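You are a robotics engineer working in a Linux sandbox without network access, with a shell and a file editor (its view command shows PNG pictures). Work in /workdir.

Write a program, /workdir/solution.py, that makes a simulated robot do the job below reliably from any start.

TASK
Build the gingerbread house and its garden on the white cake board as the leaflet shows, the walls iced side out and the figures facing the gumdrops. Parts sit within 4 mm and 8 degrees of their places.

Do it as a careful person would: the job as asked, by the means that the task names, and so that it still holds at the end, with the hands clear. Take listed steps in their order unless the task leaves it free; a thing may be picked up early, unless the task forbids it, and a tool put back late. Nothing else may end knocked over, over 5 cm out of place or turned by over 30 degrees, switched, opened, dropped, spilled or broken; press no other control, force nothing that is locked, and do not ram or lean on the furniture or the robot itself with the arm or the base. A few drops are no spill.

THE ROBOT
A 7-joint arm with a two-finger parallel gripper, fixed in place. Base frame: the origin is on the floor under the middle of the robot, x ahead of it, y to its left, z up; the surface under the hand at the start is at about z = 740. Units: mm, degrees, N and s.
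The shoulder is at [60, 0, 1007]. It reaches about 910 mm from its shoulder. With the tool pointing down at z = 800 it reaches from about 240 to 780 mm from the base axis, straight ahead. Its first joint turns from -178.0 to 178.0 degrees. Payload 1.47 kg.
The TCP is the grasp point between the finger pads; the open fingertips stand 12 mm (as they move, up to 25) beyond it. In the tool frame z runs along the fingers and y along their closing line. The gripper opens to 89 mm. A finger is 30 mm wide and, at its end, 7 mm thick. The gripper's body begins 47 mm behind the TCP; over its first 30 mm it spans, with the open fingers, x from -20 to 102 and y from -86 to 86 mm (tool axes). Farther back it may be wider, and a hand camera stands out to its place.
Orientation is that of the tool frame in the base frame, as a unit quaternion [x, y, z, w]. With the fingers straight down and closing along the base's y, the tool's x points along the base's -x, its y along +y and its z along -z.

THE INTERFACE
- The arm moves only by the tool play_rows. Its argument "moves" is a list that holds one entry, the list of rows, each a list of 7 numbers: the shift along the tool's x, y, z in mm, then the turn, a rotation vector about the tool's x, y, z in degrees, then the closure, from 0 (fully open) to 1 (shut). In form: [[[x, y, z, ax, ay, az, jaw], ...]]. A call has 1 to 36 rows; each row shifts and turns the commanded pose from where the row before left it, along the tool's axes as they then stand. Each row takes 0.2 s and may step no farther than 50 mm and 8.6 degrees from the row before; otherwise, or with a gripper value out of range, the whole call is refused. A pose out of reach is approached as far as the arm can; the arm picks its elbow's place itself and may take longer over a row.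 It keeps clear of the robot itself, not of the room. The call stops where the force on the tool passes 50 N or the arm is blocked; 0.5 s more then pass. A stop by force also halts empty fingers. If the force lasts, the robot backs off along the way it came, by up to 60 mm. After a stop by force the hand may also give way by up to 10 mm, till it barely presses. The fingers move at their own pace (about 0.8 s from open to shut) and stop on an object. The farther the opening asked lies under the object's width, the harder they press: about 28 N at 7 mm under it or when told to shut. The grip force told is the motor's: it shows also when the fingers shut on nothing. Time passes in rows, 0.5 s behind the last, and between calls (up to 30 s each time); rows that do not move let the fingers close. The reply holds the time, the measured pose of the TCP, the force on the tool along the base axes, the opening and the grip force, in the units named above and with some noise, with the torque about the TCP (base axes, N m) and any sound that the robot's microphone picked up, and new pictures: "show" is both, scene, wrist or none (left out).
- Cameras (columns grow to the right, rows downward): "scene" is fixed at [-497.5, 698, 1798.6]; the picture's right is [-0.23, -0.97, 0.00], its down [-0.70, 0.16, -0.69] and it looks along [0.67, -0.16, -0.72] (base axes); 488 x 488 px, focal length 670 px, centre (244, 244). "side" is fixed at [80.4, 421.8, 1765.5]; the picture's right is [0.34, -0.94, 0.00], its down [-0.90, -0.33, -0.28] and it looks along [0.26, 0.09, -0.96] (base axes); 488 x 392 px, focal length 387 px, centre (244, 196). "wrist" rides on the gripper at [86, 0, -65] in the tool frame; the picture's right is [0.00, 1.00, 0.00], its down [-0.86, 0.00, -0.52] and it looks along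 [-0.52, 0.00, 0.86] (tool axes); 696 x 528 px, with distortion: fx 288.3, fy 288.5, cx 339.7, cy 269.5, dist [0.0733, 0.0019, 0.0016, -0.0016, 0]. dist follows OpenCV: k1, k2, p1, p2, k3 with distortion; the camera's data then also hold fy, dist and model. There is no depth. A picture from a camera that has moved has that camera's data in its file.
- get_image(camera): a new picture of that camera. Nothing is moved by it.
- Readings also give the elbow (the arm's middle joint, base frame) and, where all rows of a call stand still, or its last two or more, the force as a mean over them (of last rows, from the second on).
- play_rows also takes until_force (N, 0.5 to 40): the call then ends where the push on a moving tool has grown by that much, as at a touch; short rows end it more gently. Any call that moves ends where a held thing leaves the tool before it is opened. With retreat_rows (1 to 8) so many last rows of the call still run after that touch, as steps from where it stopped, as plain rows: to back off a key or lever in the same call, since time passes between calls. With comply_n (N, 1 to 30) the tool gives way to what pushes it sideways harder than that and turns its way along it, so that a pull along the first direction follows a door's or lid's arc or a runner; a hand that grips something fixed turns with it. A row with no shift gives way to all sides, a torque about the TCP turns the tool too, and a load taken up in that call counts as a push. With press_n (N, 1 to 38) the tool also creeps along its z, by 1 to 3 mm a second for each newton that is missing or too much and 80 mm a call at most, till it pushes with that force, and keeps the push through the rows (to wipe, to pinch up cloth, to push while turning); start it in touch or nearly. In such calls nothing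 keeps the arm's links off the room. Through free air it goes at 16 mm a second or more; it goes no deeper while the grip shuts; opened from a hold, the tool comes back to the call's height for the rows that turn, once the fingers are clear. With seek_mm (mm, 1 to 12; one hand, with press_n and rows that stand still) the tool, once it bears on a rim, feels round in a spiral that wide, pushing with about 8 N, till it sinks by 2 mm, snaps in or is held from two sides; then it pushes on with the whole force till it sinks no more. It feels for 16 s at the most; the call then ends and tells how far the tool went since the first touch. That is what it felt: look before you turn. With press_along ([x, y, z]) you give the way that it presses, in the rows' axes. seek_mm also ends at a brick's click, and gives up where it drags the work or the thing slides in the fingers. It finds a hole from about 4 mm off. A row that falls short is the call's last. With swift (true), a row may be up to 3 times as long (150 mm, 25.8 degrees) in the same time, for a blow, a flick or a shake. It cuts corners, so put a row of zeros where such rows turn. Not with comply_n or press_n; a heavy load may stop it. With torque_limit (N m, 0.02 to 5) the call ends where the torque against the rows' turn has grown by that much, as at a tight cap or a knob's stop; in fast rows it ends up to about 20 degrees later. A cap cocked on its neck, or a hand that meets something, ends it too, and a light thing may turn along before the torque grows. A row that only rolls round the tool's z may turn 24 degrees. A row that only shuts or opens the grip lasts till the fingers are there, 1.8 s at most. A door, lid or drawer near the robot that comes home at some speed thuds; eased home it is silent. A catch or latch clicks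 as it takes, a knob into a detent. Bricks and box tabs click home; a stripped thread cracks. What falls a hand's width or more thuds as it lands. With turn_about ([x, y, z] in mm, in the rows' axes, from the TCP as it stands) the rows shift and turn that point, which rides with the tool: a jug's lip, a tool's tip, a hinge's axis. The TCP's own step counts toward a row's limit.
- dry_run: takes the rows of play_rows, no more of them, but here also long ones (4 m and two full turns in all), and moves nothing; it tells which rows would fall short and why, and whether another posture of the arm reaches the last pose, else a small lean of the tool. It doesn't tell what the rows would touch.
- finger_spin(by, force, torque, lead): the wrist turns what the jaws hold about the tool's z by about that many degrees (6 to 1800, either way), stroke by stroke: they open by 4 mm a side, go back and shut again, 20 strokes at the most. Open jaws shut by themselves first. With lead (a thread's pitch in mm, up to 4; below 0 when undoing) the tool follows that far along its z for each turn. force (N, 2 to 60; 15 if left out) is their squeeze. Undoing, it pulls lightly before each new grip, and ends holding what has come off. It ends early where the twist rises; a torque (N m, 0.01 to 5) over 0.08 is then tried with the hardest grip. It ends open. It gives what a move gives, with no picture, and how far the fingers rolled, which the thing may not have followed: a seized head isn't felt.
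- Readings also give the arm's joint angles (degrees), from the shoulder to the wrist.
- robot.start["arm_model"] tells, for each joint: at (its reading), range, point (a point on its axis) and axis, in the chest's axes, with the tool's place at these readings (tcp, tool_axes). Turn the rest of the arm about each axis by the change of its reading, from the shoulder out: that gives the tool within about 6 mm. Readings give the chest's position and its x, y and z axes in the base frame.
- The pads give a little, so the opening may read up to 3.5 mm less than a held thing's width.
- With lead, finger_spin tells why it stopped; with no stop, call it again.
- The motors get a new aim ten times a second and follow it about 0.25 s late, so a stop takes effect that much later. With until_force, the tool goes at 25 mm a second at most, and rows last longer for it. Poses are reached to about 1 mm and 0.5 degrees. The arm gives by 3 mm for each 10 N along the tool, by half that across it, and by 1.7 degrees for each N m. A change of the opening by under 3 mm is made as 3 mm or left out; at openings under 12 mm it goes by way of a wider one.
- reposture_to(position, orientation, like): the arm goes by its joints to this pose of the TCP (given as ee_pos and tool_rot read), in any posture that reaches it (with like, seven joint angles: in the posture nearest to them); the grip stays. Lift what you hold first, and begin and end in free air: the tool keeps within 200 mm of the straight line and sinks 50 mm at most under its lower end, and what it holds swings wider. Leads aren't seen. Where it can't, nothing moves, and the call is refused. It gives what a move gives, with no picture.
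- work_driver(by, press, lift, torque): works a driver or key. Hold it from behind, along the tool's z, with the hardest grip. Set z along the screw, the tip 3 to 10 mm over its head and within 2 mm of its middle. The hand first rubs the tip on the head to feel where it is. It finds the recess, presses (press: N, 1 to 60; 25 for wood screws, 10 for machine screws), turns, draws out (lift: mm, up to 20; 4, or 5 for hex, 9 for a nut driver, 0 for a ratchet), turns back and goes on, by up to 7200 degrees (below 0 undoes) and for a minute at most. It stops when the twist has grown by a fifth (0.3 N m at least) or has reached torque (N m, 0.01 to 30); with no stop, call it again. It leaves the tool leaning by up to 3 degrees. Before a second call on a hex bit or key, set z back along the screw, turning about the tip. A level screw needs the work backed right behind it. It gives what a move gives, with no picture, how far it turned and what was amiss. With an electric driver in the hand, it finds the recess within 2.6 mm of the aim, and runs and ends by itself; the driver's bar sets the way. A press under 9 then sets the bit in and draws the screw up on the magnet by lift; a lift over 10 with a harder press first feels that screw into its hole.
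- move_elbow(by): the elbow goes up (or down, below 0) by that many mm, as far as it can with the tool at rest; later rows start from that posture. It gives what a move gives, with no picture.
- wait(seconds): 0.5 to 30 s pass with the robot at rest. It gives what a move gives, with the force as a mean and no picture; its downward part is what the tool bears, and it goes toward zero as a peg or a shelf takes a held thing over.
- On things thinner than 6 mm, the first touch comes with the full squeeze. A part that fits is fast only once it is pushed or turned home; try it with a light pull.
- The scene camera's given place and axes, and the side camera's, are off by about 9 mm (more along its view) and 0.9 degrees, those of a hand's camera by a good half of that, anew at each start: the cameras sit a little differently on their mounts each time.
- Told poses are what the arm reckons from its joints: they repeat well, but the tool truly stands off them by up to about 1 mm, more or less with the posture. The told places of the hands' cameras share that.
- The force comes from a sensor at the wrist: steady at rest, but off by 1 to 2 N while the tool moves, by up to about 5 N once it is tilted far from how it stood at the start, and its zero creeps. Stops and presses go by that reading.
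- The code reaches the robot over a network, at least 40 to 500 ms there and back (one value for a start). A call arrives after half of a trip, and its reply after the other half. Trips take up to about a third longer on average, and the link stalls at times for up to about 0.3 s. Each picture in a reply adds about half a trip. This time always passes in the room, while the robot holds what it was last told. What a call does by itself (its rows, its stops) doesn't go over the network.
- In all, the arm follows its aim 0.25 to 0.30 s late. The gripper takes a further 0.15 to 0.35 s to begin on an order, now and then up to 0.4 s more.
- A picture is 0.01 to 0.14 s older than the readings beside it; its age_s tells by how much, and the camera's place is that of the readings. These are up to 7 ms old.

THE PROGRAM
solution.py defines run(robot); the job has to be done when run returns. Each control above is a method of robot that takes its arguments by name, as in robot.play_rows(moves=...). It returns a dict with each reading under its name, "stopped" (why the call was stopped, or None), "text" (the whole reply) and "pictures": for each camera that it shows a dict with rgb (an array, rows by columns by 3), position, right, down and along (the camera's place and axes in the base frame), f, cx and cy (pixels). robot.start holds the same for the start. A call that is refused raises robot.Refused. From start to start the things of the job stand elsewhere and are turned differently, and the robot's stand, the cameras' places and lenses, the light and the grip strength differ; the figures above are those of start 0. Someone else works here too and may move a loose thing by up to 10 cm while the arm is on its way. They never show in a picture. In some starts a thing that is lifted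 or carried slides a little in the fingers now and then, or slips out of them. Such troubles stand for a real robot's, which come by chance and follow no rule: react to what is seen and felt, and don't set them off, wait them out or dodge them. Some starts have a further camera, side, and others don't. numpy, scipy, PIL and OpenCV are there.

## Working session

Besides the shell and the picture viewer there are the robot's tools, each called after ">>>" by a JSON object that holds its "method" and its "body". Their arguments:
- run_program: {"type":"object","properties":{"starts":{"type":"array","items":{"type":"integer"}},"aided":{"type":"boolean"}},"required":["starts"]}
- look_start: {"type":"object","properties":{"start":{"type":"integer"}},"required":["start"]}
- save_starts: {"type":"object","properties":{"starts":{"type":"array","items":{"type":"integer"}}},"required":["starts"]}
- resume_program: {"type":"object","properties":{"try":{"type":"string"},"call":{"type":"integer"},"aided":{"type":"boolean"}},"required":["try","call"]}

Start 0 reads:
time: 0.0
ee_pos: [468.9, 213.8, 992.2]
tool_rot: [0.0, 1.0, 0.0, 0.0]
wrist_force: [0.0, 0.0, 0.0]
moment: [0.0, 0.0, 0.0]
finger_gap: 88.8
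grip_force: 0.1
joint angles: [27.2, -2.4, 0.4, 115.5, 0.0, 66.9, -152.4]
elbow: [95.2, 18.9, 1302.0]
chest position: [0.0, -0.1, 1007.0]
chest axes: [[1.0, 0.0, 0.0], [0.0, 1.0, 0.0], [0.0, 0.0, 1.0]]
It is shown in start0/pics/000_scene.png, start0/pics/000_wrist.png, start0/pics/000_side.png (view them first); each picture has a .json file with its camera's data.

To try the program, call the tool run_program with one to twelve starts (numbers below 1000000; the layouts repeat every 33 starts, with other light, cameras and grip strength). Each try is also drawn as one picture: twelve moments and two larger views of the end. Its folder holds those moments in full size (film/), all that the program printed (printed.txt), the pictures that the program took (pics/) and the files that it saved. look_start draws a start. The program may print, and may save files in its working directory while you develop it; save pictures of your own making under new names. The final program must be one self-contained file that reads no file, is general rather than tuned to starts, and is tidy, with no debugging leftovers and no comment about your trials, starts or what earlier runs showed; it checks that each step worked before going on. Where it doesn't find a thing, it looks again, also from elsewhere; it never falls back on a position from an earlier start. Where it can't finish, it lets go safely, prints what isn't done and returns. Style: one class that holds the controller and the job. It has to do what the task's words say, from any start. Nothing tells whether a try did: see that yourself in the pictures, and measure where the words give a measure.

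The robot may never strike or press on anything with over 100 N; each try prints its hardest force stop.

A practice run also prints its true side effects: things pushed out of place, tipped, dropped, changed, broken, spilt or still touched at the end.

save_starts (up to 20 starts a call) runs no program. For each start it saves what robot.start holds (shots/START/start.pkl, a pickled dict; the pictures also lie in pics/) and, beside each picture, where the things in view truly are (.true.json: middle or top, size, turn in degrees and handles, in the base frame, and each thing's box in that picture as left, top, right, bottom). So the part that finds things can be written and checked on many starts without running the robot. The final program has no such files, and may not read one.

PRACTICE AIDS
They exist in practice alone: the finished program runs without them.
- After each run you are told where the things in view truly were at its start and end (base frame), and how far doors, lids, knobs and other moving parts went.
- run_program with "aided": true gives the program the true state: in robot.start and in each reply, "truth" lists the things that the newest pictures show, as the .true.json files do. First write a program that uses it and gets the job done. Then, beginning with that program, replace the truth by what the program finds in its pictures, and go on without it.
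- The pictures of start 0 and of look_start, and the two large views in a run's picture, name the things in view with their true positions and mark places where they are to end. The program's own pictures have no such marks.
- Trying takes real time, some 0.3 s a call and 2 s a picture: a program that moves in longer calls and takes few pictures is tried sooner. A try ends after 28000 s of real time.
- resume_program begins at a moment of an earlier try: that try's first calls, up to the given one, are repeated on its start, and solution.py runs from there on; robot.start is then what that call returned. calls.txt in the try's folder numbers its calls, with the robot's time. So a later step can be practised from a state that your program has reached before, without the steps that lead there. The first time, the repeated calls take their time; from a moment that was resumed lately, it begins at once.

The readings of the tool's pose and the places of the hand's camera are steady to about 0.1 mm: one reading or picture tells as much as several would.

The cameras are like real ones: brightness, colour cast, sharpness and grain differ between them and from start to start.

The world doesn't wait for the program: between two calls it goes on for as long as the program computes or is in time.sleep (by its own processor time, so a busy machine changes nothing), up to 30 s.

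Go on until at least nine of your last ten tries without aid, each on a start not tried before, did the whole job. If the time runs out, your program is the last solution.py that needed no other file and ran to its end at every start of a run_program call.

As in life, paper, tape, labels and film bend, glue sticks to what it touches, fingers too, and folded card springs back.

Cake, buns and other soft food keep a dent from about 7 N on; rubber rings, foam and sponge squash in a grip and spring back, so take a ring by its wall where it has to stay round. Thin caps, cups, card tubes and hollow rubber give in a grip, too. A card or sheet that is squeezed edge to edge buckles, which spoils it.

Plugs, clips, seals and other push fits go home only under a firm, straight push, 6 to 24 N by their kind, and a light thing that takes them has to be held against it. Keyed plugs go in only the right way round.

```bash
cd /workdir; ls -laR . | head -60; cat start0/pics/*.json; nproc; free -g; python3 -c "import cv2, scipy, numpy; print(cv2.__version__, scipy.__version__, numpy.__version__)"; python3 --version
```

```text
.:
total 16
drwxr-xr-x  4 agent agent 4096 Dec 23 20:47 .
drwxr-xr-x 22 root  root  4096 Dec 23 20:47 ..
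drwxr-xr-x  2 agent agent 4096 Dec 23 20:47 pics
drwxr-xr-x  3 agent agent 4096 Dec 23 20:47 start0

./pics:
total 8
drwxr-xr-x 2 agent agent 4096 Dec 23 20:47 .
drwxr-xr-x 4 agent agent 4096 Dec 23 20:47 ..

./start0:
total 12
drwxr-xr-x 3 agent agent 4096 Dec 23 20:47 .
drwxr-xr-x 4 agent agent 4096 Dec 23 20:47 ..
drwxr-xr-x 2 agent agent 4096 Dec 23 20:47 pics

./start0/pics:
total 1208
drwxr-xr-x 2 agent agent   4096 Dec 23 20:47 .
drwxr-xr-x 3 agent agent   4096 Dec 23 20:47 ..
-rw-r--r-- 1 agent agent    197 Jan  1  1970 000_scene.json
-rw-r--r-- 1 agent agent 443363 Jan  1  1970 000_scene.png
-rw-r--r-- 1 agent agent    194 Jan  1  1970 000_side.json
-rw-r--r-- 1 agent agent 291669 Jan  1  1970 000_side.png
-rw-r--r-- 1 agent agent    271 Jan  1  1970 000_wrist.json
-rw-r--r-- 1 agent agent 472714 Jan  1  1970 000_wrist.png
{"position": [-497.5, 698.0, 1798.6], "right": [-0.2277, -0.9737, 0.0], "down": [-0.7031, 0.1644, -0.6918], "along": [0.6737, -0.1575, -0.722], "f": 670.4, "cx": 244.0, "cy": 244.0, "age_s": 0.093}{"position": [80.4, 421.8, 1765.5], "right": [0.3397, -0.9406, 0.0], "down": [-0.9038, -0.3264, -0.2769], "along": [0.2604, 0.094, -0.9609], "f": 386.8, "cx": 244.0, "cy": 196.0, "age_s": 0.095}{"position": [382.7, 214.1, 1056.8], "right": [0.0027, 1.0, 0.0013], "down": [0.8555, -0.003, 0.5177], "along": [0.5177, -0.0002, -0.8555], "f": 288.3, "cx": 339.7, "cy": 269.5, "fy": 288.5, "dist": [0.0733, 0.0019, 0.0016, -0.0016, 0], "model": "radial", "age_s": 0.085}2
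               total        used        free      shared  buff/cache   available
Mem:               3           0           3           0           0           3
Swap:              0           0           0
4.12.0 1.16.1 2.3.5
Python 3.13.15
```

View /workdir/start0/pics/000_scene.png

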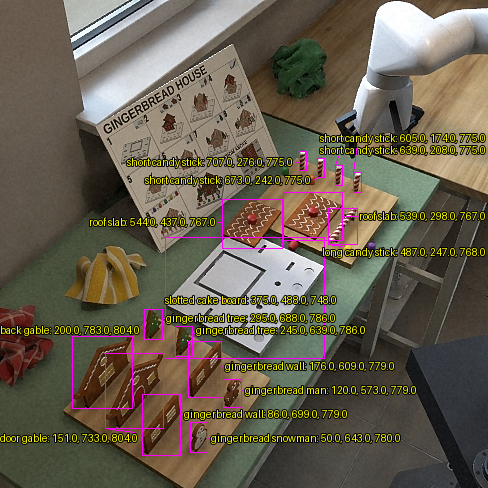

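View /workdir/start0/pics/000_wrist.png

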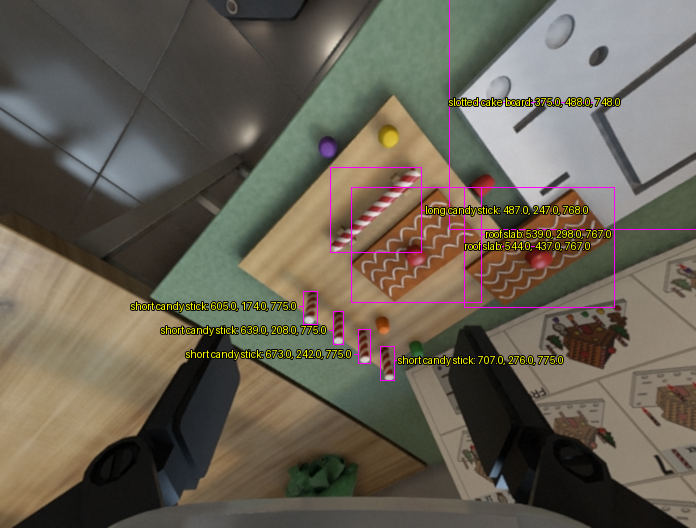

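View /workdir/start0/pics/000_side.png

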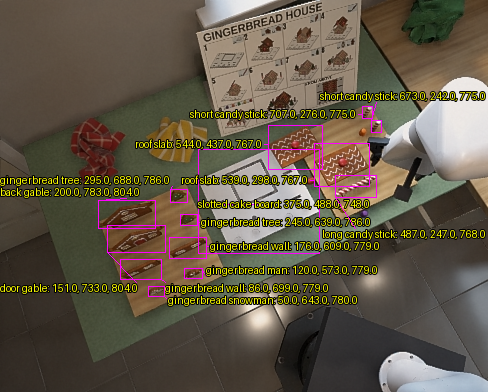

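>>> {"method": "save_starts", "body": {"starts": [0,1,2,3,4,5,6,7,8,9,10,11,12,13,14,15,16,17,18,19]}}

```text
shots/0: start.pkl, pics/000_scene.true.json, pics/000_wrist.true.json, pics/000_side.true.json
shots/1: start.pkl, pics/000_scene.true.json, pics/000_wrist.true.json, pics/000_side.true.json
shots/2: start.pkl, pics/000_scene.true.json, pics/000_wrist.true.json, pics/000_side.true.json
shots/3: start.pkl, pics/000_scene.true.json, pics/000_wrist.true.json, pics/000_side.true.json
shots/4: start.pkl, pics/000_scene.true.json, pics/000_wrist.true.json, pics/000_side.true.json
shots/5: start.pkl, pics/000_scene.true.json, pics/000_wrist.true.json, pics/000_side.true.json
shots/6: start.pkl, pics/000_scene.true.json, pics/000_wrist.true.json, pics/000_side.true.json
shots/7: start.pkl, pics/000_scene.true.json, pics/000_wrist.true.json, pics/000_side.true.json
shots/8: start.pkl, pics/000_scene.true.json, pics/000_wrist.true.json, pics/000_side.true.json
shots/9: start.pkl, pics/000_scene.true.json, pics/000_wrist.true.json, pics/000_side.true.json
shots/10: start.pkl, pics/000_scene.true.json, pics/000_wrist.true.json, pics/000_side.true.json
shots/11: start.pkl, pics/000_scene.true.json, pics/000_wrist.true.json, pics/000_side.true.json
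shots/12: start.pkl, pics/000_scene.true.json, pics/000_wrist.true.json, pics/000_side.true.json
shots/13: start.pkl, pics/000_scene.true.json, pics/000_wrist.true.json, pics/000_side.true.json
shots/14: start.pkl, pics/000_scene.true.json, pics/000_wrist.true.json, pics/000_side.true.json
shots/15: start.pkl, pics/000_scene.true.json, pics/000_wrist.true.json, pics/000_side.true.json
shots/16: start.pkl, pics/000_scene.true.json, pics/000_wrist.true.json, pics/000_side.true.json
shots/17: start.pkl, pics/000_scene.true.json, pics/000_wrist.true.json, pics/000_side.true.json
shots/18: start.pkl, pics/000_scene.true.json, pics/000_wrist.true.json, pics/000_side.true.json
shots/19: start.pkl, pics/000_scene.true.json, pics/000_wrist.true.json, pics/000_side.true.json
```

>>> {"method": "save_starts", "body": {"starts": [20,21,22,23,24,25,26,27,28,29,30,31,32]}}

```text
shots/20: start.pkl, pics/000_scene.true.json, pics/000_wrist.true.json, pics/000_side.true.json
shots/21: start.pkl, pics/000_scene.true.json, pics/000_wrist.true.json, pics/000_side.true.json
shots/22: start.pkl, pics/000_scene.true.json, pics/000_wrist.true.json, pics/000_side.true.json
shots/23: start.pkl, pics/000_scene.true.json, pics/000_wrist.true.json, pics/000_side.true.json
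shots/24: start.pkl, pics/000_scene.true.json, pics/000_wrist.true.json, pics/000_side.true.json
shots/25: start.pkl, pics/000_scene.true.json, pics/000_wrist.true.json, pics/000_side.true.json
shots/26: start.pkl, pics/000_scene.true.json, pics/000_wrist.true.json, pics/000_side.true.json
shots/27: start.pkl, pics/000_scene.true.json, pics/000_wrist.true.json, pics/000_side.true.json
shots/28: start.pkl, pics/000_scene.true.json, pics/000_wrist.true.json, pics/000_side.true.json
shots/29: start.pkl, pics/000_scene.true.json, pics/000_wrist.true.json, pics/000_side.true.json
shots/30: start.pkl, pics/000_scene.true.json, pics/000_wrist.true.json, pics/000_side.true.json
shots/31: start.pkl, pics/000_scene.true.json, pics/000_wrist.true.json, pics/000_side.true.json
shots/32: start.pkl, pics/000_scene.true.json, pics/000_wrist.true.json, pics/000_side.true.json
```

```bash
cd /workdir; ls shots/0 shots/0/pics; cat shots/0/pics/000_scene.true.json; echo; python3 -c "
import pickle
s=pickle.load(open('shots/0/start.pkl','rb'))
for k,v in s.items():
    if k=='pictures':
        for c,p in v.items():
            print(c,{a:(b.shape if a=='rgb' else b) for a,b in p.items()})
    else: print(k,repr(v))
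"
```

```text
shots/0:
pics
start.pkl

shots/0/pics:
000_scene.json
000_scene.png
000_scene.true.json
000_side.json
000_side.png
000_side.true.json
000_wrist.json
000_wrist.png
000_wrist.true.json
{"time_s": 0.0, "things": [{"name": "slotted cake board", "centre": [375.0, 488.0, 748.0], "size": [260.0, 220.0, 16.0], "yaw": -45.0, "tilt": 0, "foot_top_z": [740.0, 756.0], "box": [165, 237, 324, 358]}, {"name": "back gable", "centre": [200.0, 783.0, 804.0], "size": [152.0, 7.0, 116.0], "yaw": -45.0, "tilt": 0, "foot_top_z": [746.0, 862.0], "box": [72, 336, 132, 408]}, {"name": "door gable", "centre": [151.0, 733.0, 804.0], "size": [152.0, 7.0, 116.0], "yaw": -45.0, "tilt": 0, "foot_top_z": [746.0, 862.0], "box": [105, 353, 163, 428]}, {"name": "gingerbread wall", "centre": [86.0, 699.0, 779.0], "size": [91.0, 7.0, 66.0], "yaw": -45.0, "tilt": 0, "foot_top_z": [746.0, 812.0], "box": [142, 394, 180, 455]}, {"name": "gingerbread wall", "centre": [176.0, 609.0, 779.0], "size": [91.0, 7.0, 66.0], "yaw": -45.0, "tilt": 0, "foot_top_z": [746.0, 812.0], "box": [188, 341, 221, 397]}, {"name": "gingerbread tree", "centre": [295.0, 688.0, 786.0], "size": [48.0, 7.0, 80.0], "yaw": -45.0, "tilt": 0, "foot_top_z": [746.0, 826.0], "box": [144, 309, 162, 339]}, {"name": "gingerbread tree", "centre": [245.0, 639.0, 786.0], "size": [48.0, 7.0, 80.0], "yaw": -45.0, "tilt": 0, "foot_top_z": [746.0, 826.0], "box": [175, 326, 192, 356]}, {"name": "gingerbread man", "centre": [120.0, 573.0, 779.0], "size": [46.0, 7.0, 67.0], "yaw": -45.0, "tilt": 0, "foot_top_z": [746.0, 813.0], "box": [223, 379, 241, 407]}, {"name": "gingerbread snowman", "centre": [50.0, 643.0, 780.0], "size": [40.0, 7.0, 68.0], "yaw": -45.0, "tilt": 0, "foot_top_z": [746.0, 814.0], "box": [190, 422, 207, 452]}, {"name": "roof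 slab", "centre": [544.0, 437.0, 767.0], "size": [128.0, 82.0, 23.0], "yaw": 138.0, "tilt": 0, "foot_top_z": [756.0, 779.0], "box": [222, 199, 282, 248]}, {"name": "roof slab", "centre": [539.0, 298.0, 767.0], "size": [128.0, 82.0, 23.0], "yaw": -45.0, "tilt": 0, "foot_top_z": [756.0, 779.0], "box": [283, 192, 342, 240]}, {"name": "long candy stick", "centre": [487.0, 247.0, 768.0], "size": [12.0, 12.0, 120.0], "yaw": 45.0, "tilt": 90, "foot_top_z": [761.0, 775.0], "box": [328, 208, 357, 244]}, {"name": "short candy stick", "centre": [707.0, 276.0, 775.0], "size": [12.0, 12.0, 60.0], "yaw": 135.0, "tilt": 0, "foot_top_z": [745.0, 805.0], "box": [299, 151, 306, 170]}, {"name": "short candy stick", "centre": [673.0, 242.0, 775.0], "size": [12.0, 12.0, 60.0], "yaw": 135.0, "tilt": 0, "foot_top_z": [745.0, 805.0], "box": [317, 158, 324, 177]}, {"name": "short candy stick", "centre": [639.0, 208.0, 775.0], "size": [12.0, 12.0, 60.0], "yaw": 135.0, "tilt": 0, "foot_top_z": [745.0, 805.0], "box": [335, 165, 342, 185]}, {"name": "short candy stick", "centre": [605.0, 174.0, 775.0], "size": [12.0, 12.0, 60.0], "yaw": 135.0, "tilt": 0, "foot_top_z": [745.0, 805.0], "box": [353, 172, 361, 192]}]}
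stopped None
text 'time: 0.0\nee_pos: [468.9, 213.8, 992.2]\ntool_rot: [0.0, 1.0, 0.0, 0.0]\nwrist_force: [0.0, 0.0, 0.0]\nmoment: [0.0, 0.0, 0.0]\nfinger_gap: 88.8\ngrip_force: 0.1\njoint angles: [27.2, -2.4, 0.4, 115.5, 0.0, 66.9, -152.4]\nelbow: [95.2, 18.9, 1302.0]\nchest position: [0.0, -0.1, 1007.0]\nchest axes: [[1.0, 0.0, 0.0], [0.0, 1.0, 0.0], [0.0, 0.0, 1.0]]'
time 0.0
ee_pos [468.9, 213.8, 992.2]
tool_rot [0.0, 1.0, 0.0, 0.0]
wrist_force [0.0, 0.0, 0.0]
moment [0.0, 0.0, 0.0]
finger_gap 88.8
grip_force 0.1
joint angles [27.2, -2.4, 0.4, 115.5, 0.0, 66.9, -152.4]
elbow [95.2, 18.9, 1302.0]
chest position [0.0, -0.1, 1007.0]
chest axes [[1.0, 0.0, 0.0], [0.0, 1.0, 0.0], [0.0, 0.0, 1.0]]
scene {'position': array([-497.5,  698. , 1798.6]), 'right': array([-0.2277, -0.9737,  0.    ]), 'down': array([-0.7031,  0.1644, -0.6918]), 'along': array([ 0.6737, -0.1575, -0.722 ]), 'f': 670.4, 'cx': 244.0, 'cy': 244.0, 'age_s': 0.093, 'rgb': (488, 488, 3)}
wrist {'position': array([ 382.7,  214.1, 1056.8]), 'right': array([0.0027, 1.    , 0.0013]), 'down': array([ 0.8555, -0.003 ,  0.5177]), 'along': array([ 5.177e-01, -2.000e-04, -8.555e-01]), 'f': 288.3, 'cx': 339.7, 'cy': 269.5, 'fy': 288.5, 'dist': array([ 0.0733,  0.0019,  0.0016, -0.0016,  0.    ]), 'model': 'radial', 'age_s': 0.085, 'rgb': (528, 696, 3)}
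side {'position': array([  80.4,  421.8, 1765.5]), 'right': array([ 0.3397, -0.9406,  0.    ]), 'down': array([-0.9038, -0.3264, -0.2769]), 'along': array([ 0.2604,  0.094 , -0.9609]), 'f': 386.8, 'cx': 244.0, 'cy': 196.0, 'age_s': 0.095, 'rgb': (392, 488, 3)}
arm_model {'at': [27.24, -2.43, 0.37, 115.51, 0.01, 66.93, -152.38], 'range': [[-175.0, 175.0], [-116.0, 118.0], [-175.0, 175.0], [-3.0, 181.0], [-175.0, 175.0], [-95.0, 178.0], [-175.0, 175.0]], 'point': [[60.0, 0.0, 0.0], [60.0, 0.0, 0.0], [48.9, -5.7, 292.7], [95.4, 18.6, 295.0], [401.6, 178.7, 232.0], [401.6, 178.7, 232.0], [468.9, 213.9, 135.0]], 'axis': [[0.0, 0.0, 1.0], [-0.4578, 0.8891, 0.0], [-0.0377, -0.0194, 0.9991], [-0.4634, 0.8861, -0.0003], [0.8153, 0.4263, -0.392], [-0.4634, 0.8862, -0.0001], [0.0, -0.0001, -1.0]], 'slides': [False, False, False, False, False, False, False], 'tcp': [468.9, 213.9, -14.8], 'tool_axes': [[-1.0, 0.0002, 0.0], [0.0002, 1.0, -0.0001], [0.0, -0.0001, -1.0]]}
```

```bash
cd /workdir; python3 -c "
import pickle,json,glob
for i in range(33):
    s=pickle.load(open(f'shots/{i}/start.pkl','rb'))
    T={}
    for f in glob.glob(f'shots/{i}/pics/*.true.json'):
        for t in json.load(open(f))['things']:
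            T[(t['name'],tuple(t['centre']))]=t
    b=[t for t in T.values() if 'board' in t['name']]
    print(i,[k for k in s if k in ('scene','side','wrist')],s['ee_pos'],s['tool_rot'],len(T),[(x['centre'],x['yaw'],x['size']) for x in b], s['scene']['position'], s['scene']['rgb'].shape, s['scene']['f'],s['wrist']['rgb'].shape,s['wrist']['f'], s['chest position'])
"
```

```text
Traceback (most recent call last):
  File "<string>", line 10, in <module>
    print(i,[k for k in s if k in ('scene','side','wrist')],s['ee_pos'],s['tool_rot'],len(T),[(x['centre'],x['yaw'],x['size']) for x in b], s['scene']['position'], s['scene']['rgb'].shape, s['scene']['f'],s['wrist']['rgb'].shape,s['wrist']['f'], s['chest position'])
                                                                                                                                            ~^^^^^^^^^
KeyError: 'scene'
```

```bash
cd /workdir; mkdir -p v; python3 -c "
import cv2,numpy as np
for k in range(3):
    ims=[cv2.resize(cv2.imread(f'shots/{i}/pics/000_scene.png'),(488,488)) for i in range(k*12,min(33,k*12+12))]
    while len(ims)<12: ims.append(np.zeros_like(ims[0]))
    cv2.imwrite(f'v/scenes{k}.png',np.vstack([np.hstack(ims[r*4:r*4+4]) for r in range(3)]))
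"
```

```text
(no output)
```

View /workdir/v/scenes0.png

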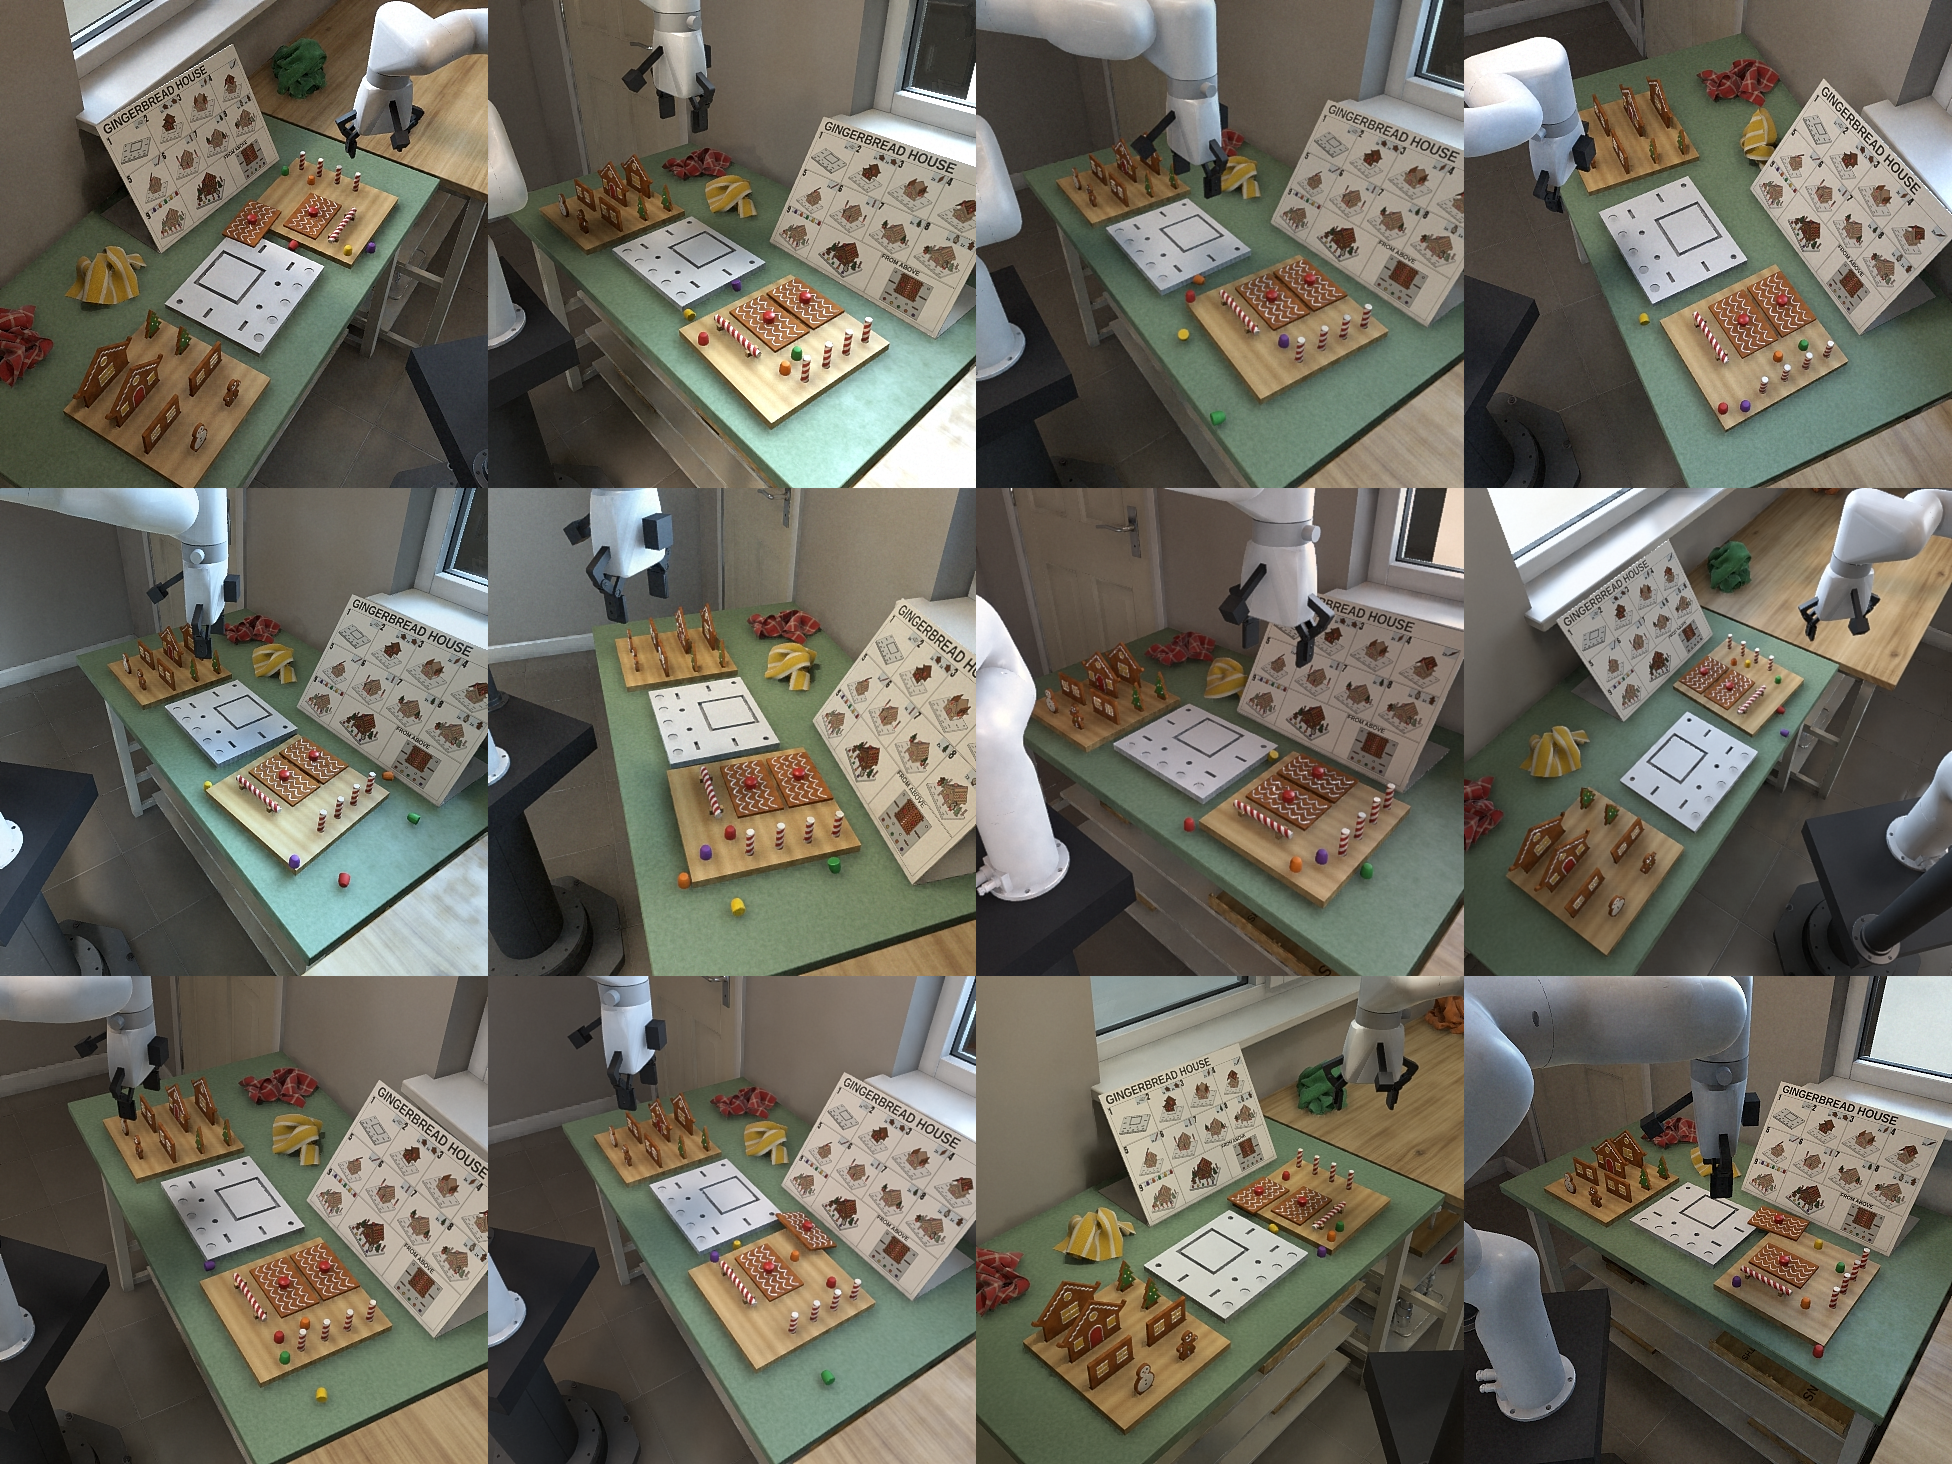

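```bash
cd /workdir; cat > inspect_starts.py <<'E'
import pickle,json,glob,numpy as np
np.set_printoptions(suppress=True,precision=1,linewidth=200)
for i in range(33):
    s=pickle.load(open(f'shots/{i}/start.pkl','rb'))
    T={}
    for f in glob.glob(f'shots/{i}/pics/*.true.json'):
        for t in json.load(open(f))['things']:
            T[(t['name'],tuple(t['centre']))]=t
    b=[t for t in T.values() if 'board' in t['name']]
    P=s['pictures']
    print(i,list(P),s['ee_pos'],s['tool_rot'],len(T),[(x['centre'],x['yaw']) for x in b], P['scene']['position'], P['scene']['rgb'].shape, P['scene']['f'],P['wrist']['rgb'].shape,P['wrist']['f'], s['chest position'])
E
python3 inspect_starts.py
```

```text
0 ['scene', 'wrist', 'side'] [468.9, 213.8, 992.2] [0.0, 1.0, 0.0, 0.0] 16 [([375.0, 488.0, 748.0], -45.0)] [-497.5  698.  1798.6] (488, 488, 3) 670.4 (528, 696, 3) 288.3 [0.0, -0.1, 1007.0]
1 ['scene', 'wrist', 'side'] [454.2, -90.6, 1068.9] [-0.001, 1.0, 0.0, 0.0] 16 [([460.0, -70.0, 748.0], -90.0)] [ -58.2 -812.2 1380. ] (488, 488, 3) 507.3 (528, 696, 3) 288.3 [-0.1, -0.0, 1007.1]
2 ['scene', 'wrist', 'side'] [458.6, -65.8, 981.3] [-0.001, 1.0, 0.0, 0.0] 16 [([484.0, 79.0, 748.0], -90.0)] [  87.2 -687.5 1383. ] (488, 488, 3) 476.6 (528, 696, 3) 288.3 [-0.0, -0.1, 1007.1]
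3 ['scene', 'wrist', 'side'] [240.8, 303.4, 1031.6] [-0.001, 1.0, 0.001, 0.0] 16 [([364.0, 451.0, 748.0], -40.0)] [ 700.1 -320.  1910.4] (488, 488, 3) 670.4 (528, 696, 3) 288.3 [-0.0, 0.0, 1006.9]
4 ['scene', 'wrist', 'side'] [409.7, 328.9, 1025.2] [0.0, 1.0, 0.0, 0.0] 16 [([410.0, 453.0, 748.0], -45.0)] [ 617.8 -391.2 1412.5] (488, 488, 3) 446.9 (528, 696, 3) 288.3 [0.2, 0.1, 1006.8]
5 ['scene', 'wrist', 'side'] [387.1, 143.8, 1089.1] [0.0, 1.0, 0.001, -0.002] 16 [([375.0, 346.0, 748.0], -45.0)] [ 807.9 -378.8 1365.6] (488, 488, 3) 489.7 (528, 696, 3) 288.3 [0.0, -0.0, 1006.9]
6 ['scene', 'wrist', 'side'] [418.7, -196.7, 1052.0] [0.0, 1.0, 0.0, 0.0] 16 [([460.0, 30.0, 748.0], -90.0)] [-149.4 -615.5 1374.4] (488, 488, 3) 518.6 (528, 696, 3) 288.3 [0.0, -0.2, 1007.0]
7 ['scene', 'wrist', 'side'] [450.0, 108.7, 1030.2] [0.0, 1.0, 0.0, 0.0] 16 [([348.0, 445.0, 748.0], -48.0)] [-240.6  532.5 1667. ] (488, 488, 3) 445.6 (528, 696, 3) 288.3 [-0.2, 0.1, 1006.9]
8 ['scene', 'wrist', 'side'] [212.5, 338.8, 1065.8] [0.0, 1.0, 0.0, -0.001] 16 [([339.0, 453.0, 748.0], -45.0)] [ 704.7 -538.9 1727. ] (488, 488, 3) 668.7 (528, 696, 3) 288.3 [-0.0, 0.1, 1007.1]
9 ['scene', 'wrist', 'side'] [272.9, 305.4, 1076.4] [-0.002, 1.0, -0.001, 0.001] 16 [([375.0, 417.0, 748.0], -45.0)] [ 606.1 -364.8 1455.5] (488, 488, 3) 456.6 (528, 696, 3) 288.3 [0.2, 0.0, 1007.0]
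10 ['scene', 'wrist', 'side'] [465.3, 204.9, 1082.3] [0.001, 1.0, -0.001, 0.001] 16 [([410.0, 453.0, 748.0], -45.0)] [-630.6  534.  1640.6] (488, 488, 3) 670.4 (528, 696, 3) 288.3 [-0.1, 0.0, 1006.8]
11 ['scene', 'wrist', 'side'] [373.6, 117.3, 1065.9] [0.0, 1.0, 0.0, 0.0] 16 [([375.0, 417.0, 748.0], -45.0)] [ 297.8 -468.9 1412.8] (488, 488, 3) 451.0 (528, 696, 3) 288.3 [0.3, 0.0, 1006.9]
12 ['scene', 'wrist', 'side'] [143.3, 340.2, 1068.4] [0.001, 1.0, 0.0, 0.0] 16 [([445.0, 417.0, 748.0], -45.0)] [ 606.3 -388.7 1425.6] (488, 488, 3) 439.6 (528, 696, 3) 288.3 [-0.0, -0.1, 1007.1]
13 ['scene', 'wrist', 'side'] [462.8, 2.6, 1002.6] [0.0, 1.0, -0.001, 0.0] 16 [([375.0, 342.0, 748.0], -44.0)] [ 793.9 -166.9 1581.1] (488, 488, 3) 477.8 (528, 696, 3) 288.3 [-0.1, -0.1, 1006.9]
14 ['scene', 'wrist', 'side'] [414.0, 153.7, 1006.2] [0.0, 1.0, -0.001, 0.0] 16 [([375.0, 346.0, 748.0], -45.0)] [-367.2  508.3 1487.4] (488, 488, 3) 552.2 (528, 696, 3) 288.3 [-0.0, -0.0, 1006.9]
15 ['scene', 'wrist', 'side'] [352.6, -286.7, 1022.9] [0.0, 1.0, 0.0, -0.001] 16 [([510.0, 80.0, 748.0], -90.0)] [-121.2  752.5 1806.3] (488, 488, 3) 670.4 (528, 696, 3) 288.3 [-0.1, 0.3, 1007.0]
16 ['scene', 'wrist', 'side'] [334.5, 299.4, 989.1] [0.0, 1.0, 0.0, 0.0] 16 [([410.0, 311.0, 748.0], -45.0)] [ 527.9 -523.8 1455.9] (488, 488, 3) 475.7 (528, 696, 3) 288.3 [0.1, 0.0, 1007.2]
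17 ['scene', 'wrist', 'side'] [208.1, 320.0, 1066.8] [0.0, 1.0, 0.0, 0.0] 16 [([410.0, 311.0, 748.0], -45.0)] [ 587.9 -770.6 1587.7] (488, 488, 3) 630.4 (528, 696, 3) 288.3 [0.1, 0.0, 1007.0]
18 ['scene', 'wrist', 'side'] [445.6, 125.8, 994.4] [0.0, 1.0, 0.001, 0.0] 16 [([375.0, 488.0, 748.0], -45.0)] [ 572.5 -377.1 1944.1] (488, 488, 3) 670.4 (528, 696, 3) 288.3 [0.0, -0.1, 1006.9]
19 ['scene', 'wrist', 'side'] [247.1, 264.0, 1039.9] [-0.004, 1.0, 0.001, 0.003] 16 [([433.0, 133.0, 748.0], -90.0)] [  74.7 -596.6 1375.9] (488, 488, 3) 461.4 (528, 696, 3) 288.3 [0.1, 0.1, 1006.8]
20 ['scene', 'wrist', 'side'] [404.7, 162.8, 1089.5] [0.0, 1.0, 0.0, 0.001] 16 [([339.0, 382.0, 748.0], -45.0)] [-241.6  375.8 1695. ] (488, 488, 3) 552.6 (528, 696, 3) 288.3 [-0.0, 0.0, 1007.2]
21 ['scene', 'wrist', 'side'] [458.3, -65.8, 1043.5] [-0.001, 1.0, 0.0, 0.0] 16 [([510.0, 80.0, 748.0], -90.0)] [ 199.9 -685.8 1435.7] (488, 488, 3) 515.4 (528, 696, 3) 288.3 [0.0, -0.0, 1007.0]
22 ['scene', 'wrist', 'side'] [480.3, 76.1, 1010.3] [0.0, 1.0, 0.0, 0.0] 16 [([510.0, 80.0, 748.0], -90.0)] [ 261.9 -553.8 1573. ] (488, 488, 3) 576.9 (528, 696, 3) 288.3 [-0.2, -0.1, 1007.0]
23 ['scene', 'wrist', 'side'] [418.1, -332.3, 1080.5] [0.0, 1.0, 0.0, 0.0] 16 [([560.0, 130.0, 748.0], -90.0)] [ 216.6  746.6 1525.7] (488, 488, 3) 520.2 (528, 696, 3) 288.3 [0.1, -0.1, 1007.1]
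24 ['scene', 'wrist', 'side'] [158.7, 449.8, 1071.6] [0.0, 1.0, 0.0, 0.0] 16 [([431.0, 401.0, 748.0], -46.0)] [ 534.7 -208.6 1638.6] (488, 488, 3) 439.1 (528, 696, 3) 288.3 [0.0, -0.1, 1007.0]
25 ['scene', 'wrist', 'side'] [69.5, 494.5, 1073.8] [0.001, 1.0, 0.001, -0.001] 16 [([410.0, 382.0, 748.0], -45.0)] [ 671.8 -627.1 1723.9] (488, 488, 3) 670.4 (528, 696, 3) 288.3 [-0.1, -0.0, 1007.3]
26 ['scene', 'wrist', 'side'] [215.7, 355.7, 1002.3] [0.0, 1.0, 0.0, 0.0] 16 [([410.0, 311.0, 748.0], -45.0)] [ 599.4 -286.  1611.7] (488, 488, 3) 462.5 (528, 696, 3) 288.3 [-0.0, -0.1, 1007.0]
27 ['scene', 'wrist', 'side'] [419.3, -19.8, 1036.5] [0.0, 1.0, 0.0, 0.0] 16 [([481.0, 382.0, 748.0], -45.0)] [ 757.8 -532.  1792.6] (488, 488, 3) 652.3 (528, 696, 3) 288.3 [0.1, -0.1, 1007.1]
28 ['scene', 'wrist', 'side'] [462.3, 65.2, 1046.5] [0.0, 1.0, 0.0, 0.0] 16 [([375.0, 417.0, 748.0], -45.0)] [ 553.8 -770.  1534.8] (488, 488, 3) 670.4 (528, 696, 3) 288.3 [-0.0, -0.1, 1007.0]
29 ['scene', 'wrist', 'side'] [421.3, 59.3, 1083.6] [0.001, 1.0, 0.0, 0.0] 16 [([375.0, 346.0, 748.0], -45.0)] [ 625.3 -461.7 1360.7] (488, 488, 3) 428.0 (528, 696, 3) 288.3 [-0.0, 0.1, 1007.1]
30 ['scene', 'wrist', 'side'] [300.0, 252.9, 1021.8] [0.0, 1.0, 0.0, 0.0] 16 [([399.0, 428.0, 748.0], -50.0)] [-536.7  798.1 1720.2] (488, 488, 3) 670.4 (528, 696, 3) 288.3 [0.1, -0.2, 1007.0]
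31 ['scene', 'wrist', 'side'] [293.2, 295.8, 1039.7] [0.0, 1.0, 0.0, 0.0] 16 [([314.0, 350.0, 748.0], -48.0)] [ 494.5 -574.5 1741.4] (488, 488, 3) 648.7 (528, 696, 3) 288.3 [-0.1, -0.2, 1007.0]
32 ['scene', 'wrist', 'side'] [309.5, 416.0, 1045.9] [0.0, 1.0, -0.001, 0.0] 16 [([439.0, 398.0, 748.0], -44.0)] [ 771.6 -174.3 1632.1] (488, 488, 3) 487.1 (528, 696, 3) 288.3 [-0.0, -0.1, 1007.0]
```

```bash
cd /workdir; cat > inspect2.py <<'E'
import pickle,json,glob,numpy as np
np.set_printoptions(suppress=True,precision=1,linewidth=200)
for i in range(33):
    T={}
    for f in glob.glob(f'shots/{i}/pics/*.true.json'):
        for t in json.load(open(f))['things']:
            T[(t['name'],tuple(t['centre']))]=t
    b=[t for t in T.values() if 'board' in t['name']][0]
    a=np.radians(b['yaw']);R=np.array([[np.cos(a),np.sin(a)],[-np.sin(a),np.cos(a)]])
    o=[]
    for t in sorted(T.values(),key=lambda t:t['name']):
        if t is b: continue
        p=R@(np.array(t['centre'][:2])-b['centre'][:2])
        n=t['name'].replace('gingerbread ','').replace(' candy stick','').replace(' gable','').replace(' slab','')
        o.append(f"{n}({p[0]:.0f},{p[1]:.0f},{t['centre'][2]-740:.0f};{(t['yaw']-b['yaw']+180)%360-180:.0f}{'/'+str(t['tilt']) if t['tilt'] else ''})")
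    if i<14: print(i,' '.join(o))
    else: print(i,' '.join(x for x in o if x.startswith(('roof','back','long')) or 'gum' in x))
E
python3 inspect2.py
```

```text
0 back(-332,85,64;0) door(-332,15,64;0) man(-240,-120,39;0) snowman(-339,-120,40;0) tree(-198,85,46;0) tree(-199,15,46;0) wall(-354,-55,39;0) wall(-226,-55,39;0) long(250,-91,28;90/90) roof(156,83,27;-177) roof(250,-18,27;0) short(385,85,35;-180) short(385,37,35;-180) short(385,-11,35;-180) short(385,-59,35;-180)
1 back(-332,85,64;0) door(-332,15,64;0) man(-240,-120,39;0) snowman(-340,-120,40;0) tree(-198,85,46;0) tree(-198,15,46;0) wall(-354,-55,39;0) wall(-226,-55,39;0) long(266,-93,28;86/90) roof(276,70,27;-4) roof(270,-20,27;-4) short(412,75,35;176) short(409,27,35;176) short(406,-21,35;176) short(403,-69,35;176)
2 back(-333,111,64;0) door(-333,41,64;0) man(-241,-94,39;0) snowman(-341,-94,40;0) tree(-199,111,46;0) tree(-199,41,46;0) wall(-355,-29,39;0) wall(-227,-29,39;0) long(273,-28,28;86/90) roof(284,134,27;-4) roof(278,45,27;-4) short(420,138,35;176) short(416,90,35;176) short(413,42,35;176) short(410,-6,35;176)
3 back(-339,149,64;-5) door(-344,79,64;-5) man(-265,-63,39;-5) snowman(-364,-55,40;-5) tree(-205,137,46;-5) tree(-212,68,46;-5) wall(-372,11,39;-5) wall(-246,0,39;-5) long(255,-51,28;90/90) roof(254,111,27;0) roof(254,21,27;0) short(389,125,35;-180) short(389,77,35;-180) short(389,28,35;-180) short(389,-19,35;-180)
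4 back(-332,84,64;0) door(-332,15,64;0) man(-239,-120,39;0) snowman(-339,-120,40;0) tree(-198,85,46;0) tree(-197,15,46;0) wall(-354,-55,39;0) wall(-226,-56,39;0) long(259,-98,28;97/90) roof(238,65,27;7) roof(250,-25,27;7) short(370,95,35;-173) short(375,47,35;-173) short(382,-0,35;-173) short(389,-48,35;-173)
5 back(-332,85,64;0) door(-332,16,64;0) man(-240,-120,39;0) snowman(-340,-120,40;0) tree(-199,86,46;0) tree(-199,15,46;0) wall(-354,-54,39;0) wall(-226,-55,39;0) long(233,-61,28;88/90) roof(240,103,27;-2) roof(236,13,27;-2) short(375,110,35;178) short(373,62,35;178) short(372,14,35;178) short(370,-33,35;178)
6 back(-332,85,64;0) door(-332,15,64;0) man(-240,-120,39;0) snowman(-340,-120,40;0) tree(-198,85,46;0) tree(-198,15,46;0) wall(-354,-55,39;0) wall(-226,-55,39;0) long(250,-91,28;90/90) roof(250,72,27;0) roof(250,-18,27;0) short(385,85,35;-180) short(385,37,35;-180) short(385,-11,35;-180) short(385,-59,35;-180)
7 back(-350,116,64;3) door(-346,46,64;3) man(-248,-84,39;3) snowman(-347,-89,40;3) tree(-216,123,46;3) tree(-213,53,46;3) wall(-364,-25,39;3) wall(-237,-18,39;3) long(256,-10,28;87/90) roof(264,153,27;-3) roof(260,63,27;-3) short(399,160,35;177) short(397,112,35;177) short(395,64,35;177) short(392,16,35;177)
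8 back(-331,85,64;0) door(-332,15,64;0) man(-239,-120,39;0) snowman(-339,-120,40;0) tree(-197,86,46;0) tree(-197,15,46;0) wall(-354,-55,39;0) wall(-225,-55,39;0) long(260,-83,28;91/90) roof(257,81,27;1) roof(258,-9,27;1) short(392,95,35;-179) short(392,47,35;-179) short(393,-0,35;-179) short(394,-49,35;-179)
9 back(-332,85,64;0) door(-332,16,64;0) man(-240,-120,39;0) snowman(-340,-120,40;0) tree(-198,85,46;0) tree(-199,15,46;0) wall(-354,-54,39;0) wall(-226,-55,39;0) long(250,-91,28;90/90) roof(192,123,25;179/20) roof(250,-18,27;0) short(385,85,35;-180) short(385,37,35;-180) short(385,-11,35;-180) short(385,-59,35;-180)
10 back(-332,84,64;0) door(-332,15,64;0) man(-239,-120,39;0) snowman(-339,-120,40;0) tree(-198,85,46;0) tree(-197,15,46;0) wall(-354,-55,39;0) wall(-226,-56,39;0) long(255,-74,28;92/90) roof(218,97,27;-2) roof(253,-1,27;2) short(385,105,35;-178) short(387,57,35;-178) short(388,9,35;-178) short(390,-39,35;-178)
11 back(-332,85,64;0) door(-332,16,64;0) man(-240,-120,39;0) snowman(-340,-120,40;0) tree(-198,85,46;0) tree(-199,15,46;0) wall(-354,-54,39;0) wall(-226,-55,39;0) long(250,-91,28;90/90) roof(164,103,27;7) roof(250,-18,27;0) short(385,85,35;-180) short(385,37,35;-180) short(385,-11,35;-180) short(385,-59,35;-180)
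12 back(-332,86,64;0) door(-332,16,64;0) man(-240,-120,39;0) snowman(-340,-120,40;0) tree(-197,86,46;0) tree(-198,16,46;0) wall(-354,-54,39;0) wall(-226,-54,39;0) long(257,-63,28;96/90) roof(240,99,27;6) roof(250,9,27;6) short(373,126,35;-174) short(378,78,35;-174) short(383,30,35;-174) short(388,-18,35;-174)
13 back(-334,94,64;-1) door(-335,24,64;-1) man(-245,-113,39;-1) snowman(-345,-111,40;-1) tree(-200,92,46;-1) tree(-201,21,46;-1) wall(-358,-45,39;-1) wall(-230,-48,39;-1) long(250,-92,28;90/90) roof(171,95,27;-2) roof(250,-19,27;0) short(386,84,35;-180) short(385,36,35;-180) short(385,-12,35;-180) short(385,-60,35;-180)
14 back(-332,85,64;0) long(252,-96,28;95/90) roof(236,66,27;5) roof(245,-23,27;5)
15 back(-332,85,64;0) long(250,-91,28;90/90) roof(250,72,27;0) roof(250,-18,27;0)
16 back(-332,85,64;0) long(243,-94,28;86/90) roof(255,68,27;-4) roof(247,-21,27;-4)
17 back(-337,80,64;1) long(238,-70,28;90/90) roof(240,93,27;0) roof(239,3,27;0)
18 back(-332,85,64;0) long(250,-91,28;90/90) roof(276,88,27;172) roof(250,-18,27;0)
19 back(-329,112,64;0) long(250,-88,28;93/90) roof(241,74,27;3) roof(246,-16,27;3)
20 back(-332,86,64;0) long(288,-93,28;95/90) roof(225,95,27;13) roof(283,-21,27;5)
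21 back(-332,85,64;0) long(246,-94,28;82/90) roof(270,67,27;-8) roof(257,-22,27;-8)
22 back(-332,85,64;0) long(254,-91,28;93/90) roof(281,85,27;-177) roof(250,-18,27;3)
23 back(-332,85,64;0) long(255,-90,28;91/90) roof(253,72,27;1) roof(254,-18,27;1)
24 back(-335,101,64;1) long(273,-59,28;91/90) roof(271,104,27;1) roof(272,14,27;1)
25 back(-332,85,64;0) long(250,-91,28;90/90) roof(250,72,27;0) roof(250,-18,27;0)
26 back(-332,85,64;0) long(250,-91,28;90/90) roof(169,104,27;178) roof(250,-18,27;0)
27 back(-332,85,64;0) long(257,-94,28;94/90) roof(245,69,27;4) roof(252,-21,27;4)
28 back(-332,85,64;0) long(250,-74,28;91/90) roof(246,89,27;1) roof(248,-1,27;1)
29 back(-332,85,64;0) long(250,-91,28;90/90) roof(249,72,27;0) roof(250,-18,27;0)
30 back(-350,79,64;5) long(245,-8,28;94/90) roof(235,154,27;4) roof(241,64,27;4)
31 back(-343,108,64;3) long(247,-43,28;88/90) roof(251,119,27;-2) roof(248,29,27;-2)
32 back(-339,109,64;-1) long(268,-90,28;92/90) roof(303,94,27;175) roof(266,-17,27;2)
```

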